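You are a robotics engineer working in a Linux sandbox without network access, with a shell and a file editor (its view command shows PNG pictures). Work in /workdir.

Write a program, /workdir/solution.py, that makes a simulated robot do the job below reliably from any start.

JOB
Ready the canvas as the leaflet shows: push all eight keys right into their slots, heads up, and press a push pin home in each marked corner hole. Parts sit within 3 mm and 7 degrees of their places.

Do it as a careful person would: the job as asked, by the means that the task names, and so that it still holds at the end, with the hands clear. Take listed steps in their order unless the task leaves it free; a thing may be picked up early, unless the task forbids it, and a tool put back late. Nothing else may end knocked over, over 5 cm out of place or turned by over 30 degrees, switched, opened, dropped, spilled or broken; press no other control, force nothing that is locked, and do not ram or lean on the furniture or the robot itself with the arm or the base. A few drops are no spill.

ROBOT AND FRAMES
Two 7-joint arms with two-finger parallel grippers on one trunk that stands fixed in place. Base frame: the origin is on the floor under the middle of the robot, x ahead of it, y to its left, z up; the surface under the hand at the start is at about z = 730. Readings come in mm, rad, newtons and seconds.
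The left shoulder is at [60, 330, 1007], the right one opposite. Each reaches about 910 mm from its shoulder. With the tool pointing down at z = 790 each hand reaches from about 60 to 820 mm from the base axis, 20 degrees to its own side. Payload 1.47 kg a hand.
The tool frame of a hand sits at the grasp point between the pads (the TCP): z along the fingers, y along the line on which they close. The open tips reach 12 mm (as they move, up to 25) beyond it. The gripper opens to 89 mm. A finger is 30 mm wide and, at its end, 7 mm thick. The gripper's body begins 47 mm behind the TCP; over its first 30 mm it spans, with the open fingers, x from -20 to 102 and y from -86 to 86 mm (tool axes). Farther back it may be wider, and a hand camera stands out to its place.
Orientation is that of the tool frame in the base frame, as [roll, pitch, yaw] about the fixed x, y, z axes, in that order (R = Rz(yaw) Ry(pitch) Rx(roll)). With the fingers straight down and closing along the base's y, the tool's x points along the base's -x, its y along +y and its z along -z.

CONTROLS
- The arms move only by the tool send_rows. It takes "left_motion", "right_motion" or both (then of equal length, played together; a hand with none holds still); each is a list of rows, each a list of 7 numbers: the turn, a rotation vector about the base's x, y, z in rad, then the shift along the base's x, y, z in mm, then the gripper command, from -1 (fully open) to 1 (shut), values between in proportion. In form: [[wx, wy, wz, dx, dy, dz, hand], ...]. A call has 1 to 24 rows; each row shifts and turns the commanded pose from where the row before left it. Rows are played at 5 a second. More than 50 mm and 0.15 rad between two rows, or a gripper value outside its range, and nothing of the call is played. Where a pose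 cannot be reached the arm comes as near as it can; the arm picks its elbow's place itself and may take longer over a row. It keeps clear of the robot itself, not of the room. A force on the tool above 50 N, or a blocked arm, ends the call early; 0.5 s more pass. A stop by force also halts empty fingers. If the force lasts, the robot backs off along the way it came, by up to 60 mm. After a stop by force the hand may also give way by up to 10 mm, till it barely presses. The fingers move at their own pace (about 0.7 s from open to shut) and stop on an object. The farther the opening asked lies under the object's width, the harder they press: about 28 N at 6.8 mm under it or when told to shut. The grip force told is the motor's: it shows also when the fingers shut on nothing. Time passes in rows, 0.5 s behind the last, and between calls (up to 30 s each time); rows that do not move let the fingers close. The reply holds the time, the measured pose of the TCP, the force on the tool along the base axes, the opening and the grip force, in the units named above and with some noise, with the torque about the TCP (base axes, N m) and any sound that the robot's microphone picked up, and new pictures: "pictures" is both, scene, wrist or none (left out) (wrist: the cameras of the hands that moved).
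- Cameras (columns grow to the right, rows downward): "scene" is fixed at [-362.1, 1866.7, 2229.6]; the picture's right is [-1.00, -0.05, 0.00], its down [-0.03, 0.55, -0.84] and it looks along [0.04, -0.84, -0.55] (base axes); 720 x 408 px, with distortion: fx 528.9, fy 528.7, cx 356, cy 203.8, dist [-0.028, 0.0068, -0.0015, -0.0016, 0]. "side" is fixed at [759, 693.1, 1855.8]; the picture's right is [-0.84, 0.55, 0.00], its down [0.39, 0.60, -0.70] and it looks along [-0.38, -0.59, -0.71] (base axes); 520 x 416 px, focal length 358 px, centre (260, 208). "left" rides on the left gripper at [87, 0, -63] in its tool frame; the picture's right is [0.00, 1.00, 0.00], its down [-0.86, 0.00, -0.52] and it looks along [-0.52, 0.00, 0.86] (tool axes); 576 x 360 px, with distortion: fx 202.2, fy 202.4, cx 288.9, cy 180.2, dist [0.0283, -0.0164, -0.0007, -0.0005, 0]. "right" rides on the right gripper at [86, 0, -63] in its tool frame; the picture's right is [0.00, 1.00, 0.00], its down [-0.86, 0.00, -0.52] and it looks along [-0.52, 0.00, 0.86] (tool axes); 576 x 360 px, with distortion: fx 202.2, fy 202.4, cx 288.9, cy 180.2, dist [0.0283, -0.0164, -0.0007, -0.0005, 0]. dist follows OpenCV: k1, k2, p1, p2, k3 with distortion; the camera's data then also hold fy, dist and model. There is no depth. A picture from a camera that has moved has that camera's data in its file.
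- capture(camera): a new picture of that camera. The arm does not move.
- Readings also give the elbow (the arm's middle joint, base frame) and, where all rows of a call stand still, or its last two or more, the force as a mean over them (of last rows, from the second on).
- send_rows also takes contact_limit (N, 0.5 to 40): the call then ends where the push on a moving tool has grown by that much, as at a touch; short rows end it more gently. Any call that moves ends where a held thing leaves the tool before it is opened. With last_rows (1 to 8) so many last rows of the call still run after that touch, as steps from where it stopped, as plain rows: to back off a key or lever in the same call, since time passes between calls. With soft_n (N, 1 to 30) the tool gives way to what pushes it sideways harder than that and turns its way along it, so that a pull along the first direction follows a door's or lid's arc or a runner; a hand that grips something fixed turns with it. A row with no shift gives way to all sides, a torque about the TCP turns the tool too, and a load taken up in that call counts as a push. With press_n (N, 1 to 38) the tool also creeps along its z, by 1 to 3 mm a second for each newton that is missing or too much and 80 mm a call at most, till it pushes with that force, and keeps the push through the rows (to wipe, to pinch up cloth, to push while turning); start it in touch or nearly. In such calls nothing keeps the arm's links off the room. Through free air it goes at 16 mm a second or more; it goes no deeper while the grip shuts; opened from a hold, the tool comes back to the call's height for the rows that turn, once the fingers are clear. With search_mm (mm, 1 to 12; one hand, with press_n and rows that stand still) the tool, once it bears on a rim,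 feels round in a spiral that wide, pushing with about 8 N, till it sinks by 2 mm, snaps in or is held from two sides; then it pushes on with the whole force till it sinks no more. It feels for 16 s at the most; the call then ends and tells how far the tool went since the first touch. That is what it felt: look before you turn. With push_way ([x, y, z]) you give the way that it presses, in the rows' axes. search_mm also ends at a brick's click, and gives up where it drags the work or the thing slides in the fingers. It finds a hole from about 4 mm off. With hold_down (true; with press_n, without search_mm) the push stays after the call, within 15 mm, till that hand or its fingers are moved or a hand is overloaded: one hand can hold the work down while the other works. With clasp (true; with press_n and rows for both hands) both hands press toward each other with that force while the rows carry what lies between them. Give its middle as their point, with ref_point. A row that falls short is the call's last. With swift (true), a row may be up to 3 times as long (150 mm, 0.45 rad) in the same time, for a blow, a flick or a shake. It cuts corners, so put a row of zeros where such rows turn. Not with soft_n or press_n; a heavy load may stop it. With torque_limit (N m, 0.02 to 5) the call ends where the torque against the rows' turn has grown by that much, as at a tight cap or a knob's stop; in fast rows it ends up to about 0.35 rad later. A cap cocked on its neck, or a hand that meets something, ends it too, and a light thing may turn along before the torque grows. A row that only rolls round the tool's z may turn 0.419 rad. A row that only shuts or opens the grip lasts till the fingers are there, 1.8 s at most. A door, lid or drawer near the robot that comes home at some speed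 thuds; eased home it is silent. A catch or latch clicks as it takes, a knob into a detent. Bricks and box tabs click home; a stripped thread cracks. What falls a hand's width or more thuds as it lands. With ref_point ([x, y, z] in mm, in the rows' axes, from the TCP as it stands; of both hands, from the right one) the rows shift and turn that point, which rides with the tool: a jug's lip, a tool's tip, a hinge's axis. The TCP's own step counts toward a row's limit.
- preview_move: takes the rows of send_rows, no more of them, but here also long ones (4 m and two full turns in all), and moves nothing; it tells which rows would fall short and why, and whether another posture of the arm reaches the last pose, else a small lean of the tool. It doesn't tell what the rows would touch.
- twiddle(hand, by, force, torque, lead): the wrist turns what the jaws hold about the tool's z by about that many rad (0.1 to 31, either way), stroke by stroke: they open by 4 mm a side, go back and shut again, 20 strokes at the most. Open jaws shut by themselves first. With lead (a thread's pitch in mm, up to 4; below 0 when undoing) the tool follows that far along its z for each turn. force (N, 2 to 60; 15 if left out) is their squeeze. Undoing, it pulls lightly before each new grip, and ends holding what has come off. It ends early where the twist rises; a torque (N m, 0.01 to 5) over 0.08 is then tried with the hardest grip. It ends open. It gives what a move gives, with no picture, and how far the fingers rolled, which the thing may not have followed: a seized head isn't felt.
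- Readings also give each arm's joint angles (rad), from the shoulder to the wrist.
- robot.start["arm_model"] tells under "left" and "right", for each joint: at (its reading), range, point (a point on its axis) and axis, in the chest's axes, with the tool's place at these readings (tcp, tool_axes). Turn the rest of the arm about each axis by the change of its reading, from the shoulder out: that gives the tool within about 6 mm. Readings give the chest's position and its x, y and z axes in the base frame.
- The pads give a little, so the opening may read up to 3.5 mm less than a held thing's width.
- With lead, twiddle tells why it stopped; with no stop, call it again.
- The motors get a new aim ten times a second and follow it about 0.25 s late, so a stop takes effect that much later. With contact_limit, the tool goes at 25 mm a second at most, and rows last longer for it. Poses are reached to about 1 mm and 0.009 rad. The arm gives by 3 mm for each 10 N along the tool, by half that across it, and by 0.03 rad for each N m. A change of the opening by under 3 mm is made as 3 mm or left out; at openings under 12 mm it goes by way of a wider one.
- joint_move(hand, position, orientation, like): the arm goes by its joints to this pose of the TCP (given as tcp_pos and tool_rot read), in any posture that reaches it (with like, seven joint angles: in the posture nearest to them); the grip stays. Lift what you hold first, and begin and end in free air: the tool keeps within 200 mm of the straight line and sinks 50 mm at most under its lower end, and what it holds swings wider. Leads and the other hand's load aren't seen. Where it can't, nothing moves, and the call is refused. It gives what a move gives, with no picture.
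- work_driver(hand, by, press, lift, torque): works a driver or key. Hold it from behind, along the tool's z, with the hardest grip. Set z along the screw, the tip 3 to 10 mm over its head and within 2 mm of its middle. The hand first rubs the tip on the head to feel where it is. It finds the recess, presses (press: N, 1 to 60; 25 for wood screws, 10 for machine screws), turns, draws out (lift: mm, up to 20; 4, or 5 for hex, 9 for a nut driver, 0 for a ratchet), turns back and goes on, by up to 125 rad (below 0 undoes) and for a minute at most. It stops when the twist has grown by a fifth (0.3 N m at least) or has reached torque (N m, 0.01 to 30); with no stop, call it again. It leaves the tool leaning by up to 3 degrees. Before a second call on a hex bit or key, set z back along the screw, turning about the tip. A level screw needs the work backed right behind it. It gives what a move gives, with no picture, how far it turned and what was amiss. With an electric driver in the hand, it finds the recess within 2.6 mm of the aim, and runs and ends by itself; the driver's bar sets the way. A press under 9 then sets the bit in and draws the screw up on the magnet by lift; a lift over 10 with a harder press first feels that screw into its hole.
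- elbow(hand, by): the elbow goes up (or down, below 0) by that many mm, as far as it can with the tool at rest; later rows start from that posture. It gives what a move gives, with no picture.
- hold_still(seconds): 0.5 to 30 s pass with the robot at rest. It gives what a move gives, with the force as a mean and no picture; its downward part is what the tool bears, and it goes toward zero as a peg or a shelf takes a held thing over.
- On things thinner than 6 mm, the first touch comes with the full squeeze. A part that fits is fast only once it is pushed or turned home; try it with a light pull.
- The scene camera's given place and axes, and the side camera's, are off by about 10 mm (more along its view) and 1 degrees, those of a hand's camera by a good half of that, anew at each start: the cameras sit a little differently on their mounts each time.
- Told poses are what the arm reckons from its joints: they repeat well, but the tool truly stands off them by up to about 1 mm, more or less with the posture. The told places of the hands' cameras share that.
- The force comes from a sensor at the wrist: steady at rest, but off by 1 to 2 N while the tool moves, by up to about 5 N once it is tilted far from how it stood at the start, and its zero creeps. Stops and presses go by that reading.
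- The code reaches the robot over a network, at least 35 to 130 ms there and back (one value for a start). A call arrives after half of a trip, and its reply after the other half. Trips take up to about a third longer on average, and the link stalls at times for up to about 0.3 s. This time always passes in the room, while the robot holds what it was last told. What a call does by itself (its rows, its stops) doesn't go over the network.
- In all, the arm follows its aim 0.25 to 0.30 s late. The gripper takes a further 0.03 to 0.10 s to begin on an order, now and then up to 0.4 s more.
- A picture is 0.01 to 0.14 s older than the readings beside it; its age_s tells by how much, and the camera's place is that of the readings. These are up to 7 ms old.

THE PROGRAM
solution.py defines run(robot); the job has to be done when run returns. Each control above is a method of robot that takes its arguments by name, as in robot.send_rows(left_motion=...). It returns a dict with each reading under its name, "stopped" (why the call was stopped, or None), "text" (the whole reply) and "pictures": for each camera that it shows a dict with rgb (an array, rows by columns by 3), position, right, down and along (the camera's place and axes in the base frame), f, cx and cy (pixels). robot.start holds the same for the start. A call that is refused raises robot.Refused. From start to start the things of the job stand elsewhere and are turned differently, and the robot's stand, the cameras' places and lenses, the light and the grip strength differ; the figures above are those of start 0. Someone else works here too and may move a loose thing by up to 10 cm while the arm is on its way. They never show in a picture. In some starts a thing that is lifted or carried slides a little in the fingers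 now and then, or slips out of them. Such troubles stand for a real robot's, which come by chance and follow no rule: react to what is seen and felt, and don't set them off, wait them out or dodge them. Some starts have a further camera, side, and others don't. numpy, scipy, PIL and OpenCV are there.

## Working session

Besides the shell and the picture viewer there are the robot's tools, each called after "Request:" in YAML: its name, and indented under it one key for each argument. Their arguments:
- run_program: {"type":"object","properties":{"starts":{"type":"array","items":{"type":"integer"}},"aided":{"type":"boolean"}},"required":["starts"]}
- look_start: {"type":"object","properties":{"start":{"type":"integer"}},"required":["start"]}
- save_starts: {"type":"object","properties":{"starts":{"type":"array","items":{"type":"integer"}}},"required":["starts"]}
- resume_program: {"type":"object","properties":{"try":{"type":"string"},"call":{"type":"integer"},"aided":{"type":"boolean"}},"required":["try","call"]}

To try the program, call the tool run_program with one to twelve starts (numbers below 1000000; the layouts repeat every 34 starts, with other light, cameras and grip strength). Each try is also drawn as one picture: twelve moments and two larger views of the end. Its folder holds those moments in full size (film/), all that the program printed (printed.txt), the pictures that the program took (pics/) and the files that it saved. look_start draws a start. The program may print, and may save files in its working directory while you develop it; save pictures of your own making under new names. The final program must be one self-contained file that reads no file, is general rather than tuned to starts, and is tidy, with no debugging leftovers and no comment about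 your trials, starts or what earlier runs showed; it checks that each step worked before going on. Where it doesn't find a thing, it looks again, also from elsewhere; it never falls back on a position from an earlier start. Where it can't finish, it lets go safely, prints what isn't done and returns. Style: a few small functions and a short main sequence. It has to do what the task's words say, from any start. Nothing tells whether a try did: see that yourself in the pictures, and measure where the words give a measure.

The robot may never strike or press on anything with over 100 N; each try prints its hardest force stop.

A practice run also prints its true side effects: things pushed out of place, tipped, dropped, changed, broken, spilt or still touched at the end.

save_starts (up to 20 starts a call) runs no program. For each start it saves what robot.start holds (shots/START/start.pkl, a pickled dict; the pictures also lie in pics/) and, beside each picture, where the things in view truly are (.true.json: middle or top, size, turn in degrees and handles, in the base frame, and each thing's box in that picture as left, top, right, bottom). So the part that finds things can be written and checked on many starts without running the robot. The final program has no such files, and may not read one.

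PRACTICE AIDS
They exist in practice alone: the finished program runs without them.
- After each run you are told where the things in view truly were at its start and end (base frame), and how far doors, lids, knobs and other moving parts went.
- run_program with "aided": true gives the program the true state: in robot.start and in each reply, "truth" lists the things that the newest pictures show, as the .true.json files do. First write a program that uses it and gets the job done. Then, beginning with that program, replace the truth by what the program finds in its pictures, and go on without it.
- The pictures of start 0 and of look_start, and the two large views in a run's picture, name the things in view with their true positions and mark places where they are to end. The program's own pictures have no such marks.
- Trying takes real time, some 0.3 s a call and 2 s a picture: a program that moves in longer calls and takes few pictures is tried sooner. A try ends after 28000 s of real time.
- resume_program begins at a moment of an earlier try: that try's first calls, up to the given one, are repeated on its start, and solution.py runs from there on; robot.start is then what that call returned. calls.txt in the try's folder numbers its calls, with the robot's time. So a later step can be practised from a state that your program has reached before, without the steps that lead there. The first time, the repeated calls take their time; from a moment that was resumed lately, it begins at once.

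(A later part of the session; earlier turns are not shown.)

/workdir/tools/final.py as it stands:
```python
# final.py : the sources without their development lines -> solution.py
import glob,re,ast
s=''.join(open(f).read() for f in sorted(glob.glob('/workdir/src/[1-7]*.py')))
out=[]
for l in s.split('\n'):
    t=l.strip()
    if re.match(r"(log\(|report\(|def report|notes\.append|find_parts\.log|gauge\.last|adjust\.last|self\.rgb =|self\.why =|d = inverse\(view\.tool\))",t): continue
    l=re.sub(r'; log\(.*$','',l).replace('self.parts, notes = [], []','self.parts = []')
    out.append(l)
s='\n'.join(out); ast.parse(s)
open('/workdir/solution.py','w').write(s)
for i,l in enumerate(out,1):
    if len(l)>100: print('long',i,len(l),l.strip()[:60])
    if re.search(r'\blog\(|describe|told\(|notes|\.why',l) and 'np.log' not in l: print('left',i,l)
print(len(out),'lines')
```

View /workdir/view/a.png

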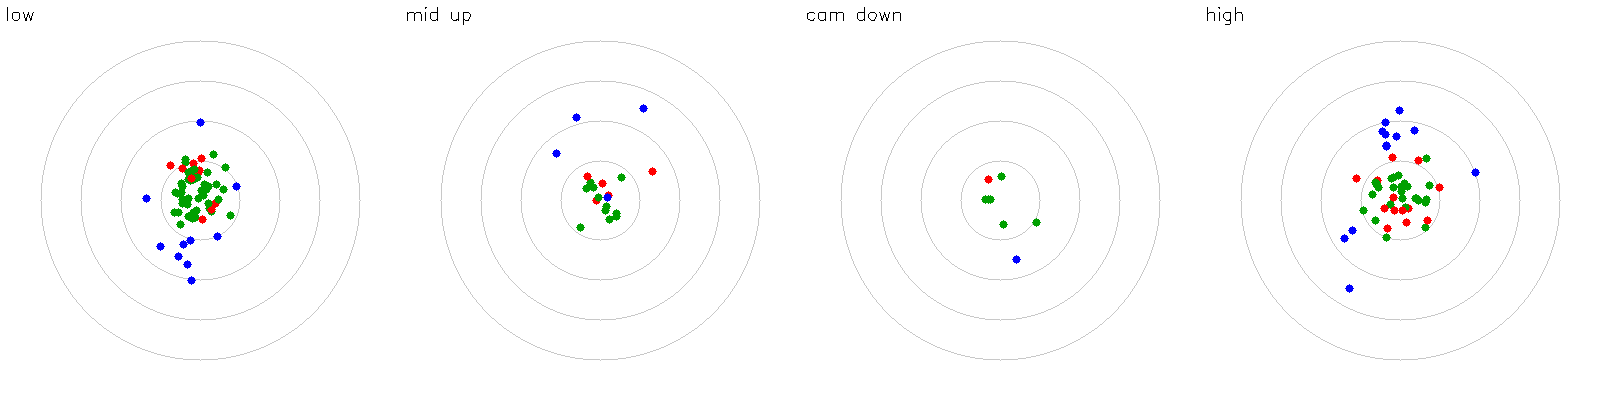

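```bash
cd /workdir && python3 tools/final.py && wc -l solution.py && sed -n 1,330p solution.py
```

```text
long 267 101 + grips_on(shift(z=-8), 2.8, (5, 6), range(50, 131, 20), 0.6
long 282 101 return ([Seat(f'lower {name} slot', Key, shift(29.5 * x, 84 
long 607 102 self.mount = self.told_mount = inverse(self.told) @ told_cam
long 785 103 return [seat for seat in left if self.seats.index(seat) // 4
long 804 103 """Pictures of this arm's half of the table, from all sides;
long 830 108 canvas, score = fit(CANVAS, np.eye(4), tour, (), spread_of((
1122 lines
1121 solution.py
"""Key a stretched canvas and pin its corners, as its leaflet shows.

Things are located by fitting models of them to the edges in the hand cameras' pictures.
Lengths are in mm. Poses are 4 x 4 matrices in the canvas's frame, which has its origin in
the middle of the stretcher's top, y along the long bars and z up.
"""
from collections import namedtuple
from contextlib import suppress
from functools import cache
from heapq import heappop, heappush
from itertools import product

import cv2
import numpy as np
from scipy.ndimage import gaussian_filter, gaussian_filter1d
from scipy.spatial import ConvexHull
from scipy.spatial.transform import Rotation

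SIDES = (1, -1)
ROUNDS = 24


# ---------------------------------------------------------------- poses

def pose(rotation=np.eye(3), position=(0, 0, 0)):
    matrix = np.eye(4)
    matrix[:3, :3], matrix[:3, 3] = rotation, position
    return matrix


def shift(x=0.0, y=0.0, z=0.0):
    return pose(position=(x, y, z))


def turn(axis, degrees):
    return nudge(np.r_[np.radians(degrees) * np.eye(3)['xyz'.index(axis)], 0, 0, 0])


def nudge(change):
    """The pose given by a rotation vector and a shift."""
    return pose(cv2.Rodrigues(np.array(change[:3], float))[0], change[3:])


def inverse(at):
    return pose(at[:3, :3].T, -at[:3, :3].T @ at[:3, 3])


def carry(at, points):
    return np.asarray(points, float) @ at[:3, :3].T + at[:3, 3]


def distance(a, b):
    return np.linalg.norm(a[:3, 3] - b[:3, 3])


def heading(direction):
    return np.degrees(np.arctan2(direction[..., 1], direction[..., 0]))


def wrap(degrees):
    return (degrees + 180) % 360 - 180


def box(xs, ys, zs):
    return np.array(list(product(xs, ys, zs)), float)


def lathe(*rings):
    """Corners of a convex solid of revolution, from (radius, height) pairs."""
    around = np.arange(24) * np.pi / 12
    return np.array([(r * np.cos(a), r * np.sin(a), z) for r, z in rings for a in around])


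def filling(pieces, spacing):
    """Points spread evenly through some convex pieces."""
    clouds = []
    for piece in pieces:
        grid = box(*(np.linspace(low, high, int((high - low) / spacing) + 2)
                     for low, high in zip(piece.min(axis=0), piece.max(axis=0))))
        planes = ConvexHull(piece).equations
        clouds.append(grid[(grid @ planes[:, :3].T + planes[:, 3]).max(axis=1) < 0.5])
    return np.vstack(clouds)


def solid(corners, at=np.eye(4)):
    """The box round some corners, as its pose and half sizes."""
    low, high = corners.min(axis=0), corners.max(axis=0)
    return at @ shift(*(low + high) / 2), (high - low) / 2


def clearance(clouds, solids):
    """For each cloud of points, how far it stays from the solids; below 0 it cuts one."""
    points = np.float32(clouds).reshape(-1, 3).T
    gaps = np.full(points.shape[1], np.inf, np.float32)
    for at, half in solids:
        to_box = np.float32(inverse(at))
        beyond = abs(to_box[:3, :3] @ points + to_box[:3, 3:]) - np.float32(half)[:, None]
        np.minimum(gaps, beyond.max(axis=0), out=gaps)
    return gaps.reshape(clouds.shape[:-1]).min(axis=-1)


# ---------------------------------------------------------------- shapes

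class Shape:
    """Convex pieces, the picture layer that shows their outline, and how they may lie."""

    def __init__(self, pieces, layer, attitudes=()):
        self.pieces, self.layer, self.attitudes = pieces, layer, np.array(attitudes)
        self.core = filling(pieces, 6) if attitudes else None

    def solids(self, at):
        return [solid(piece, at) for piece in self.pieces]


BOARD_TOP, TABLE_TOP, TRAVEL_HEIGHT = -36, -47, 45
TABLE_HEIGHT = 730
WIDE_OPEN = 89
VOXEL = 3
SPACE = np.mgrid[-260:150:VOXEL, -390:390:VOXEL, TABLE_TOP - 4:36:VOXEL].transpose(1, 2, 3, 0)

# A key's origin is under the middle of its head, x along the blade; a pin's is under its flange.
CANVAS = Shape([box((71.5 * s, 92.4 * s), (-118, 118), [0]) for s in SIDES]
               + [box((-92.4, 92.4), (97 * s, 118 * s), [0]) for s in SIDES], 'wood')
KEY = Shape([np.vstack([box((-4, 44.4), (-8, 8), (0, 4)), box([59], (-6, 6), (0, 4)),
                        box([62], (-4, 4), (1.3, 2.7))]),
             box((-4, 4), (-8, 8), (0, 14.2))], 'dark',
            [turn('z', yaw) @ turn('y', pitch) @ turn('x', roll) for yaw, pitch, roll
             in product(range(0, 360, 10), (-20, 0, 20), range(0, 360, 90))])
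PIN = Shape([lathe((11, 0), (11, 2.2), (7.8, 5.3)), lathe((6.4, 2.2), (5.8, 25.7)),
             lathe((5.8, 23.3), (8.9, 25.7), (8.9, 28.1))], 'red',
            [np.eye(4), turn('x', 180)]
            + [turn('z', yaw) @ turn('y', tilt) @ turn('z', -yaw)
               for yaw, tilt in product(range(0, 360, 15), (45, 70, 95, 120))])


def finger_length(width):
    """How far the fingertips reach beyond the TCP at an opening."""
    return np.sqrt(55 ** 2 - (width / 2 - 8.5) ** 2) - 30


def fingers(width):
    """Pad, plate and rib of both fingers, in the tool frame."""
    pieces = [box((-14.3, 13.3), (0, 3), (-1, -33)), box((-16.4, 15.4), (0.9, 7.3), (-1.5, -34)),
              box((-8.8, 7.8), (0.9, 13.9), (-11, -38))]
    return Shape([(piece + (0, width / 2, finger_length(width))) * (1, s, 1)
                  for piece in pieces for s in SIDES], 'dark')


def fixtures():
    """The solids that stay put: table, board, stretcher, its stops, pin holders and leaflet."""
    low = TABLE_TOP - 60
    pieces = [box((-500, 500), (-600, 600), (low, TABLE_TOP)),
              box((-195, 135), (-330, 330), (low, BOARD_TOP)),
              box((-100, 100), (-125, 125), (low, BOARD_TOP + 4))]
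    for s in SIDES:
        pieces += [box((71.5 * s, 101.5 * s), (-127, 127), (low, 0)),
                   box((-101.5, 101.5), (97 * s, 127 * s), (low, 0))]
        pieces += [box((73 * t, 114 * t), (98 * s, 139 * s), (low, BOARD_TOP + 13)) for t in SIDES]
        pieces += [box((-167.5, -142.5), (y * s - 12.5, y * s + 12.5), (low, BOARD_TOP + 16))
                   for y in (30, 85)]
    leaflet = solid(box((0, 60), (-300, 300), (0, 330)), shift(135, 0, TABLE_TOP) @ turn('y', 36))
    return [*map(solid, pieces), leaflet]


def hand_pieces(width):
    """The fingers' links, the gripper's body, the camera with its stalk, and the wrist."""
    tip, gap = finger_length(width), width / 2
    links = np.vstack([box((-20, 20), (gap - 3, gap + 24), [tip - 31]),
                       box((-20, 20), (gap / 2 - 2, gap + 50), [tip - 65])])
    return [links, links * (1, -1, 1), box((-22, 22), (-gap - 50, gap + 50), (-45, -80)),
            box((-40, 40), (-66, 66), (-80, -140)), box((66, 106), (-22, 22), (-43, -160)),
            lathe((52, -140), (52, -190)), lathe((85, -190), (85, -290))]


@cache
def hand_cloud(opening):
    """Points that stand for a hand, closest together at its fingers."""
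    pieces = hand_pieces(opening)
    return np.vstack([filling(fingers(opening).pieces, 6), filling(pieces[:5], 16), *pieces[5:]])


# ---------------------------------------------------------------- parts and seats

# A grip lists poses of the tool in the part's frame, all turned alike, the least risky first.
Grip = namedtuple('Grip', 'poses width opening risks', defaults=[np.zeros(99)])


class Part:
    def __init__(self, kind, at):
        self.kind, self.at = kind, at


class Seat:
    """A slot or hole; `gap` is how far the part in it is short of home, None while it is empty."""

    def __init__(self, name, kind, at):
        self.name, self.kind, self.at, self.gap, self.failures = name, kind, at, None, 0

    @property
    def done(self):
        return self.gap is not None and self.gap < 2


def fingertips_at(frame, lean, side, width, across=0.0, beyond=0.0):
    """A tool that closes along a frame's x and leans about it, its tips at or beyond the origin."""
    return (frame @ turn('x', lean) @ turn('z', 90 * side) @ turn('x', 180)
            @ shift(across, 0, beyond - finger_length(width)))


def grips_on(frame, width, size, leans, least_cover, keep_off=(), room=14):
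    """Grips whose pads cover enough of a face in a frame, and keep off other pieces of the part."""
    face = carry(frame, box([0], *(np.linspace(-side / 2, side / 2, 7) for side in size)))
    grips, cloud = [], filling(fingers(width).pieces, 4)
    for lean, side in product(leans, SIDES):
        poses = np.array([fingertips_at(frame, lean, side, width, across, beyond)
                          for across, beyond in product(np.arange(-12, 13, 2), range(11))])
        x, _, z = np.transpose([carry(inverse(at), face) for at in poses], (2, 0, 1))
        inside = np.minimum(13.8 - abs(x), finger_length(width) - 1 - z)
        cover = (0.5 + np.tanh(inside / 2) / 2).mean(axis=1)
        cover *= clearance(np.array([carry(at, cloud) for at in poses]), map(solid, keep_off)) > 1.2
        order = [k for k in np.argsort(-cover) if cover[k] > least_cover]
        if order:
            grips.append(Grip(poses[order], width, width + room, 7 * (1 - cover[order])))
    return grips


def rests(shape, attitudes):
    """Poses in which a part touches the board beside the canvas."""
    lows = [carry(at, np.vstack(shape.pieces))[:, 2].min() for at in attitudes]
    return [shift(x, 235 * side, BOARD_TOP - low) @ at
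            for (at, low), x, side in product(zip(attitudes, lows), (-90, -30, 30), SIDES)]


class Key:
    """A key is carried by its head. It goes `depth` along its `way` and is pushed with `force`.

    The last `tight` mm of that take more than a grip can give.
    `spins` leave it looking the same, `tint` sets its colour off from the canvas's, and `play`
    is how far the pads let it twist. If it lies badly it is taken by a spare grip and laid on a
    rest: flat if possible, else so that it topples over to lie flat.
    """
    name, shape, extent = 'key', KEY, np.vstack(KEY.pieces)
    way, depth, tight, force = np.array([1, 0, 0]), 20, 0, 9
    spins, tint, play = [np.eye(4)], (-2, 0, 1.5), 0.5
    grips = grips_on(shift(z=9), 8, (14, 8), range(-30, 31, 10), 0.3, KEY.pieces[:1])
    pushers = [Grip(shift(x=-11.3) @ grip.poses, 0, 0) for grip in grips]
    spare_grips = grips_on(shift(z=9), 8, (14, 8), range(-90, 91, 15), 0.3, KEY.pieces[:1]) + [
        grip for x, (roll, width) in product((18, 40), ((0, 16), (90, 4)))
        for grip in grips_on(shift(x, 0, 2) @ turn('x', roll) @ turn('z', 90), width, (10, 3),
                             range(0, 360, 15), 0.7, KEY.pieces[1:], 10)]
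    rests = [rests(KEY, [turn('z', yaw) @ turn(*tilt)
                         for yaw, tilt in product(range(0, 360, 90), tilts)])
             for tilts in ([('x', 0)], [('x', 40), ('x', -40), ('y', -50)],
                           [('x', 60), ('x', -60), ('y', 70)], [('y', 170)])]


class Pin:
    """A pin is carried by its cap; otherwise as for a key."""
    name, shape, extent = 'pin', PIN, np.vstack([*PIN.pieces, (0, 0, -12)])
    way, depth, tight, force = np.array([0, 0, -1]), 12, 5, 32
    spins, tint, play = [turn('z', a) for a in range(0, 360, 15)], (0.6, -1, 0.4), 3
    grips = grips_on(shift(z=27), 17.7, (10, 10), range(0, 81, 10), 0.7, PIN.pieces[:1])
    pushers = [Grip(fingertips_at(shift(z=27.8), lean, side, 0, side * min(lean, 15))[None], 0, 0)
               for lean, side in product((0, 32), SIDES)]
    spare_grips = (grips_on(shift(z=27), 17.7, (4, 4), range(0, 181, 20), 0.6, PIN.pieces[:1], 10)
                   + grips_on(shift(z=1), 22, (4, 4), range(0, 181, 20), 0.6, (), 10)
                   + grips_on(shift(z=-8), 2.8, (5, 6), range(50, 131, 20), 0.6, PIN.pieces[:1], 10))
    rests = [rests(PIN, [turn('z', yaw) @ turn('x', tilt) @ turn('z', spin)
                         for yaw, tilt, spin in product((60, 90, 120), tilts, (0, 180))])
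             for tilts in ([95], [55, 130])]


def backed(kind, at, by):
    """A part's pose, drawn back against its way."""
    return at @ shift(*-by * kind.way)


def seats():
    """The slots and holes, in the leaflet's order."""
    corners = [(x, y, f'{ahead} {side}') for (y, side), (x, ahead)
               in product(zip(SIDES, ('left', 'right')), zip(SIDES, ('far', 'near')))]
    return ([Seat(f'lower {name} slot', Key, shift(29.5 * x, 84 * y, -20.8) @ turn('z', 90 - 90 * x))
             for x, y, name in corners]
            + [Seat(f'upper {name} slot', Key, shift(58.5 * x, 55 * y, -14) @ turn('z', 90 * y))
               for x, y, name in corners]
            + [Seat(f'{name} hole', Pin, shift(86.5 * x, 112 * y, 0)) for x, y, name in corners])


# ---------------------------------------------------------------- pictures

def told_camera(picture):
    return pose(np.transpose([picture['right'], picture['down'], picture['along']]),
                picture['position'])


def colour_masks(logs):
    """From 0 to 1, how much each pixel looks like wood, a red pin or a dark key."""
    logs = logs - np.median(logs[::4, ::4], axis=(0, 1))
    red = np.clip(logs @ np.float32([1, -1.8, 0.8]) / 0.3 - 0.5, 0, 1)
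    wood = np.clip(logs @ np.float32([1, 0, -1]) / 0.25 - 0.3, 0, 1)
    dark = cv2.morphologyEx(logs.max(axis=2), cv2.MORPH_BLACKHAT, np.ones((31, 31)))
    return {'wood': wood - red * wood, 'red': red,
            'dark': np.clip(dark / 0.3 - 0.3, 0, 1) * (1 - wood)}


class View:
    """A hand camera's picture, freed of distortion, and the hand's state as it was taken."""

    def __init__(self, picture, arm):
        self.arm, self.told, self.width = arm, arm.told, arm.read('width')
        self.lens = np.array([[picture['f'], 0, picture['cx']],
                              [0, picture.get('fy', picture['f']), picture['cy']], [0, 0, 1]])
        self.size = picture['rgb'].shape[1::-1]
        maps = cv2.initUndistortRectifyMap(self.lens, np.array(picture.get('dist', [0.] * 5)),
                                           None, self.lens, self.size, cv2.CV_32FC2)
        rgb = cv2.remap(picture['rgb'], *maps, cv2.INTER_CUBIC, borderMode=cv2.BORDER_REPLICATE)
        rgb = cv2.GaussianBlur(np.float32(rgb), (0, 0), 0.6)
        self.logs = np.log(rgb + 15)
        self.masks = colour_masks(self.logs)
        rgb /= rgb.mean(axis=(0, 1))
        self.layers = {'dark': -rgb.mean(axis=2), 'wood': rgb @ np.float32([0.8, 0, -0.6]),
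                       'red': rgb @ np.float32([0.6, -1, 0.1])}

    @property
    def tool(self):
        return self.arm.base @ self.told

    @property
    def camera(self):
        return self.tool @ self.arm.mount
```

```bash
cd /workdir && sed -n 331,740p solution.py
```

```text
    def project(self, points):
        """The pixels of points given in the camera's frame."""
        return points @ self.lens[:2].T / np.maximum(points[..., 2:], 1)

    def shows(self, points):
        """Which points, given in the camera's frame, are in the picture and clear of the hand."""
        free = np.zeros(self.size[::-1], np.uint8)
        free[4:-4, 4:-4] = 1
        tip, gap = finger_length(self.width), self.width / 2
        for s in SIDES:
            for piece in (box((-17, 17), (gap - 1, gap + 9), (tip + 1.5, tip - 40)),
                          box((-10, 10), (gap, gap + 16), (tip - 7, tip - 40)),
                          np.vstack([box((-20, 20), (gap - 3, gap + 24), [tip - 31]),
                                     box((-20, 20), (gap / 2 - 2, gap + 50), [tip - 65])])):
                corners = self.project(carry(inverse(self.arm.mount), piece * (1, s, 1)))
                cv2.fillConvexPoly(free, cv2.convexHull(np.int32(corners.round())), 0)
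        return sample(free, self.project(points), cv2.INTER_NEAREST) > 0


class FingerView(View):
    """The brightest of one hand's pictures, in which only the fingers stay dark."""

    def __init__(self, views):
        vars(self).update(vars(views[0]))
        self.layers = {'dark': np.min([view.layers['dark'] for view in views], axis=0)}

    def shows(self, points):
        return carry(self.arm.mount, points)[:, 2] > finger_length(self.width) - 24


def sample(image, pixels, interpolation=cv2.INTER_LINEAR):
    grid = np.float32(pixels).reshape(len(pixels), -1, 2)
    return cv2.remap(image, grid, None, interpolation).reshape(pixels.shape[:-1])


def outline(shape, view, in_camera):
    """Points of a shape that lie on its silhouette, their pixels and the outward normals."""
    hulls, samples = [], []
    for piece in shape.pieces:
        corners = view.project(carry(in_camera, piece))
        order = cv2.convexHull(np.float32(corners), returnPoints=False)[:, 0]
        order = np.r_[order, order[0]]
        sides = np.diff(corners[order], axis=0)
        lengths = np.hypot(*sides.T) + 1e-9
        normals = sides[:, ::-1] * (1, -1) / lengths[:, None]
        hulls.append((normals, (normals * corners[order[:-1]]).sum(axis=1)))
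        run = np.r_[0, np.minimum(lengths, 400).cumsum()]
        spots = np.interp(np.arange(1, run[-1], 2), run, np.arange(len(run)))
        side, share = spots.astype(int), spots[:, None] % 1
        samples.append(np.c_[piece[order[side]] * (1 - share) + piece[order[side + 1]] * share,
                             normals[side]])
    points, normals = np.hsplit(np.vstack(samples), [3])
    pixels = view.project(carry(in_camera, points))
    outer = np.all([((pixels + 1.2 * normals) @ facing.T - reach).max(axis=1) > 0.6
                    for facing, reach in hulls], axis=0)
    return points[outer], pixels[outer], normals[outer]


def find_edges(image, pixels, normals, span):
    """How far along each normal the image falls off most steeply, and how steeply."""
    steps = np.arange(-span - 2, span + 2.1, 0.5)
    profiles = sample(image, pixels[:, None] + steps[:, None] * normals[:, None], cv2.INTER_CUBIC)
    fall = -2 * gaussian_filter1d(profiles, 0.8, order=1)
    best = (fall * np.exp(-0.5 * (steps / span) ** 2) * (abs(steps) <= span)).argmax(axis=1)
    peak = fall[np.arange(len(best)), best]
    mass = np.maximum(fall - peak[:, None] / 2, 1e-9) * (abs(steps - steps[best, None]) <= 2)
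    return mass @ steps / mass.sum(axis=1), peak


def in_sight(view, points, solids):
    """Which points, given in the camera's frame, are shown and not hidden by a solid."""
    lines = points[:, None] * (1 - np.arange(4, 80, 4)[:, None]
                               / np.linalg.norm(points, axis=1)[:, None, None])
    return view.shows(points) & (clearance(carry(view.camera, lines), solids) > 0)


def match(shape, view, in_camera, span, solids):
    """The visible outline's points and normals, the edges found for them, and weights."""
    points, pixels, normals = outline(shape, view, in_camera)
    seen = in_sight(view, carry(in_camera, points), solids)
    offsets, peaks = find_edges(view.layers[shape.layer], pixels, normals, span)
    found = pixels + offsets[:, None] * normals
    return points[seen], normals[seen], found[seen], np.clip(peaks[seen] / 0.04 - 0.5, 0, 1)


def adjust(sightings, spread, spans, solids=()):
    """The change, of about the given spread, that lays outlines on the pictures' edges.

    sightings(change) lists (shape, view, the shape's pose in the camera). Also returns
    the share of the outlines that then lies on edges.
    """
    def misfit(change):
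        return np.concatenate([
            ((view.project(carry(in_camera, points)) - found) * normals).sum(axis=1)
            for (_, view, in_camera), (points, normals, found, _)
            in zip(sightings(change[1:] * spread), matches)]) + 0.3 * change[0]

    change, unit = np.zeros(len(spread) + 1), np.eye(len(spread) + 1)
    for span in spans:
        matches = [match(*sighting, span, solids) for sighting in sightings(change[1:] * spread)]
        weights = np.concatenate([each[3] for each in matches])
        errors, step = misfit(change), 0 * change
        slopes = np.transpose([(misfit(change + 0.01 * axis) - errors) * 100 for axis in unit])
        for softness in (1, 0.5, 0.3, 0.3):
            pull = slopes.T * weights / (1 + ((errors + slopes @ step) / (softness * span)) ** 2)
            step = -np.linalg.solve(pull @ slopes + unit, pull @ errors + change)
        change += step
    return change[1:] * spread, weights @ (abs(errors + slopes @ step) < 1) / max(len(weights), 30)


def spread_of(degrees, mm):
    return np.r_[np.radians(degrees) * np.ones(3), np.ones(3) * mm]


def fit(shape, at, views, solids, spread, spans=(5, 3, 2, 2), about=None):
    """Refine a shape's pose by turning and shifting it about its middle, or in a given frame."""
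    if about is None:
        about = shift(*carry(at, np.vstack(shape.pieces).mean(axis=0)))
    views = [view for view in views if view.shows(carry(inverse(view.camera) @ at,
                                                        np.vstack(shape.pieces))).any()]
    if not views:
        return at, 0

    def moved(change):
        return about @ nudge(change) @ inverse(about) @ at

    change, score = adjust(lambda change: [(shape, view, inverse(view.camera) @ moved(change))
                                           for view in views], spread, spans, solids)
    return moved(change), score


def calibrate(arm, views, with_canvas):
    """Find how a camera truly sits on its hand, from the fingers and perhaps the canvas."""
    still = FingerView(views)

    def sightings(change):
        seen_from = inverse(arm.mount @ nudge(change[:6]))
        return [(fingers(still.width), still, seen_from)] + [
            (CANVAS, view, seen_from @ inverse(view.tool) @ nudge(change[6:]))
            for view in views if with_canvas]

    spread = np.r_[spread_of(1 if with_canvas else 0.1, 10),
                   spread_of((0.05, 0.05, 2), (5, 5, 0.15))]
    change, _ = adjust(sightings, spread,
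                       (8, 6, 4, 3, 2, 2) if with_canvas else (40, 30, 15, 8, 4, 2))
    arm.mount = arm.mount @ nudge(change[:6])


# ---------------------------------------------------------------- searching

def evidence(views, layer, points):
    """The mean of a colour mask at some points, over the views that show them."""
    total, count = 0, 0.3
    for view in views:
        local = carry(inverse(view.camera), points)
        shown = view.shows(local)
        total, count = total + shown * sample(view.masks[layer], view.project(local)), count + shown
    return np.float32(total / count)


def find_canvas(views):
    """The stretcher's rough pose, as the best match of a wooden frame; None if there is none."""
    plan = np.mgrid[-400:450:3, -500:500:3, :1].T[0]
    wood = evidence(views, 'wood', plan)
    best, found = 0.3, None
    for yaw in range(-90, 90, 5):
        x, y, _ = abs(carry(turn('z', -yaw), np.mgrid[-150:151:3, -150:151:3, :1].T[0])).T
        frame = ((x < 92) & (y < 118) & ((x > 69) | (y > 95))).T
        template = np.float32(frame / frame.sum() - ~frame / (~frame).sum())
        _, score, _, (column, row) = cv2.minMaxLoc(cv2.matchTemplate(wood, template, cv2.TM_CCORR))
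        if score > best:
            best, found = score, shift(*plan[row + 50, column + 50]) @ turn('z', yaw)
    return found


def guesses(shape, volume, seed):
    """The most likely poses, well apart, of a part that covers the seed's voxel."""
    cores = shape.core @ shape.attitudes[:, :3, :3].transpose(0, 2, 1)
    cells = np.int32((cores[:, None] - cores[:, :, None]) / VOXEL + seed + 0.5)
    cover = volume.ravel()[np.ravel_multi_index(cells.T, volume.shape, mode='clip')].mean(axis=0)
    best, found = cover.max(axis=0), []
    while len(found) < 7 and best.max() > max(0.3, 0.75 * cover.max()):
        k = best.argmax()
        found.append(shift(*SPACE[seed] - cores[k, cover[:, k].argmax()]) @ shape.attitudes[k])
        best[(shape.attitudes * shape.attitudes[k]).sum(axis=(1, 2)) > 3.2] = 0
    return found


def find_parts(shape, count, views, solids):
    """The poses of up to `count` parts of a shape that lie outside the known solids."""
    volume = evidence(views, shape.layer, SPACE)
    likely = volume > 0.05
    points = SPACE[likely][:, None]
    volume[likely] *= clearance(points, solids) > -1
    seeds, found = gaussian_filter(volume, 1.2), []
    for _ in range(count + 12):
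        if len(found) == count:
            break
        seed = np.unravel_index(seeds.argmax(), seeds.shape)
        fits = [fit(shape, guess, views, solids, spread_of(15, 4), (6, 4, 3, 2, 2))
                for guess in guesses(shape, volume, seed)]
        at, score = max(fits, key=lambda each: each[1], default=(None, 0))
        seeds[np.linalg.norm(SPACE - SPACE[seed], axis=-1) < 15] = 0
        if score > 0.7 and all(distance(at, other) > 10 for other in found):
            found.append(at)
            gaps = clearance(points, shape.solids(at))
            volume[likely] *= gaps > 4
            seeds[likely] *= np.clip(gaps / 25 - 0.2, 0, 1)
    return found


def gauge(kind, home, views, unseen):
    """How far a part is short of its home, from where its outline ends; None if it is absent.

    `unseen` is the answer if no view shows the part's rear end from the side.
    """
    gaps, layers, tints = np.arange(-8, kind.depth + 4, 0.25), [], []
    for view in views:
        in_camera = inverse(view.camera) @ home
        points, pixels, normals = outline(kind.shape, view, in_camera)
        tracks = carry(in_camera, points[:, None] - gaps[:, None] * kind.way)
        drift = view.project(carry(in_camera, points - kind.way)) - pixels
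        rear = (((drift * normals).sum(axis=1) > 0.3) & view.shows(tracks)[:, 16:48].all(axis=1)
                & (points @ kind.way < (kind.extent @ kind.way).min() + 3)
                & in_sight(view, carry(in_camera, points), fixtures()))
        layers += [*sample(view.layers[kind.shape.layer], view.project(tracks))[rear]]
        tints += [*sample(view.logs @ np.float32(kind.tint), view.project(tracks))[rear]]
    if len(layers) < 4:
        return unseen
    fall = -gaussian_filter1d(np.mean(layers, axis=0), 2, order=1)
    end, tint = 16 + fall[16:-16].argmax(), np.mean(tints, axis=0)
    return gaps[end] if tint[end - 16] - tint[end + 16] > 0.21 else None


# ---------------------------------------------------------------- arms

class Setback(Exception):
    """A step did not work; the seat in question is tried afresh."""


def lean_of(tool):
    """A tool's lean from straight down, as a rotation vector."""
    axis = np.cross((0, 0, -1), tool[:3, 2])
    return axis / (np.linalg.norm(axis) + 1e-9) * np.arccos(np.clip(-tool[2, 2], -1, 1))


def facing_of(tool):
    """The heading that a tool's x would have without its lean."""
    return heading(tool[..., :2, 0] + tool[..., 1::-1, 1] * (-1, 1))


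def tool_pose(position, facing, lean=(0, 0, 0)):
    return nudge(np.r_[lean, position]) @ turn('z', facing) @ turn('x', 180)


def between(start, end, stride, spin=None):
    """Poses from start to end in steps that are short enough for rows."""
    facing, tilt = facing_of(start), lean_of(end) - lean_of(start)
    spin = wrap(facing_of(end) - facing) if spin is None else spin
    swing = abs(np.radians(spin)) + np.linalg.norm(tilt)
    count = int(max(distance(start, end) / stride, swing / 0.12)) + 1
    return [tool_pose(start[:3, 3] + share * (end - start)[:3, 3], facing + share * spin,
                      lean_of(start) + share * tilt)
            for share in np.arange(1, count + 1) / count]


class Arm:
    """An arm; `base` is the robot's base as it reckons it, `load` the part in its tool frame."""

    def __init__(self, robot, name):
        self.robot, self.name, self.side = robot, name, 1 if name == 'left' else -1
        self.base = shift(x=-550, z=TABLE_TOP - TABLE_HEIGHT)
        self.shoulder = np.add(robot.start['chest position'],
                               robot.start['arm_model'][name]['point'][0])
        self.note(robot.start)
        self.mount = self.told_mount = inverse(self.told) @ told_camera(robot.start['pictures'][name])
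        self.opening, self.load = WIDE_OPEN, None

    @property
    def at(self):
        return self.base @ self.told

    @property
    def force(self):
        return self.base[:3, :3] @ self.read('wrist_force')

    @property
    def rest(self):
        return self.base @ tool_pose((400, 520 * self.side, 1020), -90 * self.side)

    @property
    def strained(self):
        """Whether the shoulder is winding up or the wrist has turned over, which costs reach."""
        angles = self.read('joint angles')
        return abs(angles[0]) > 1.8 or angles[1] < -0.8 or abs(angles[4]) > 2.2 or angles[5] < 0

    def note(self, reading):
        self.reading = reading
        self.told = pose(Rotation.from_euler('xyz', self.read('tool_rot')).as_matrix(),
                         self.read('tcp_pos'))

    def read(self, what):
        return self.reading[f'{self.name}_{what}']

    def look(self):
        picture = self.robot.capture(camera=self.name)['pictures'][self.name]
        self.told = told_camera(picture) @ inverse(self.told_mount)
        return View(picture, self)

    def motion(self, path):
        path = inverse(self.base) @ np.array([self.at] + path)
        return {f'{self.name}_motion': [
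            [*Rotation.from_matrix(b[:3, :3] @ a[:3, :3].T).as_rotvec().tolist(),
             *(b - a)[:3, 3].tolist(), 1 - 2 * self.opening / WIDE_OPEN]
            for a, b in zip(path, path[1:])]}

    def follow(self, path, **options):
        """Play a path; False if it was stopped on the way."""
        for first in range(0, len(path), 24):
            self.note(self.robot.send_rows(**self.motion(path[first:first + 24]), **options))
            if self.reading['stopped']:
                return False
        return True

    def slide(self, target, stride=12, **options):
        return self.follow(between(self.at, target, stride), **options)

    def ease(self, target, slack=2.5):
        """Go straight to a pose near other things, and make good what is left of the way."""
        if self.slide(target, 5, contact_limit=5) and distance(self.at, target) > 0.4:
            self.slide(target)
        if distance(self.at, target) > slack:
            raise Setback(f'the {self.name} hand was held up')

    def short_of(self, goal, way):
        return (goal - self.at)[:3, 3] @ way

    def press(self, way, force, rows):
        """Push along a way with a force, yielding to all sides."""
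        self.follow([self.at] * rows, press_n=max(1, force), soft_n=1,
                    push_way=(way @ self.base[:3, :3]).tolist())

    def bear(self, way, force):
        """Press in a straight line up to a force or a snap; returns the shift that this took."""
        line, idle, total = self.at, self.force, np.zeros(3)
        for _ in range(14):
            missing = force + (self.force - idle) @ way
            if missing < 2 or 'snap' in self.reading['text']:
                break
            step = (line - self.at)[:3, 3] + 0.15 * (self.force - idle)
            step += (min(5, 0.4 * missing) - step @ way) * way
            total += step
            if not self.slide(shift(*step) @ self.at, 3):
                break
        return total

    def rise(self):
        if not self.slide(self.raised(self.at), 5, contact_limit=8):
            raise Setback(f'the {self.name} hand was stopped as it rose')

    def set_opening(self, opening):
        self.opening = opening
        self.follow([self.at])

    def raised(self, tool):
        """A pose, lifted as far as it takes for hand and load to pass over everything."""
        cloud = hand_cloud(24)
        if self.load:
            cloud = np.vstack([cloud, carry(self.load.at, self.load.kind.extent)])
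        return shift(z=max(0, TRAVEL_HEIGHT - carry(tool, cloud)[:, 2].min())) @ tool

    def wrist(self, tool):
        return tool[..., :3, 3] - 247 * tool[..., :3, 2] - carry(self.base, self.shoulder)

    def wound(self, tool):
        """About how far the last joint is from its middle, in degrees."""
        return wrap(facing_of(tool) - heading(self.wrist(tool)))

    def effort(self, tools):
        """A guess at how awkward each of some poses is for this arm."""
        lean = np.degrees(np.arccos(np.clip(-tools[:, 2, 2], -1, 1)))
        wrist = self.wrist(tools)
        reach = np.linalg.norm(wrist, axis=1)
        outward = (tools[:, :2, 2] * wrist[:, :2]).sum(axis=1) / np.hypot(*wrist.T[:2])
        effort = ((lean / 30) ** 2 + 10 * tools[:, 2, 1] ** 2 + reach / 200
                  + (np.maximum(0, outward - 0.35) / 0.2) ** 2
                  + (np.maximum(0, abs(reach - 480) - 140) / 40) ** 2
                  + (np.maximum(0, abs(self.wound(tools)) - 110) / 20) ** 2)
        return np.where((lean < 81) & (reach < 720) & (abs(tools[:, 2, 1]) < 0.55), effort, np.inf)

    def route(self, start, end):
        """The way over everything from one pose to above another, without overwinding."""
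        wound = self.wound(start)
        if np.allclose(start, self.at):
            joint = self.side * np.degrees(self.read('joint angles')[6])
            wound = joint + wrap(wound - joint)
        spin = self.wound(end) - wound + wrap(heading(self.wrist(end)) - heading(self.wrist(start)))
        path = [self.raised(at) for at in between(self.raised(start), self.raised(end), 30, spin)]
        return between(start, self.raised(start), 20) + path

    def reaches(self, *stops):
        """Whether the arm can visit these poses in turn, coming down on each from above."""
        path = []
        for start, end in zip((self.at,) + stops, stops):
            route = self.route(start, end)
            path += route[::-(len(route) // (22 // len(stops)) + 1)][::-1] + [end]
        reply = self.robot.preview_move(**self.motion(path))
        return 'fall short' not in reply['text']
```

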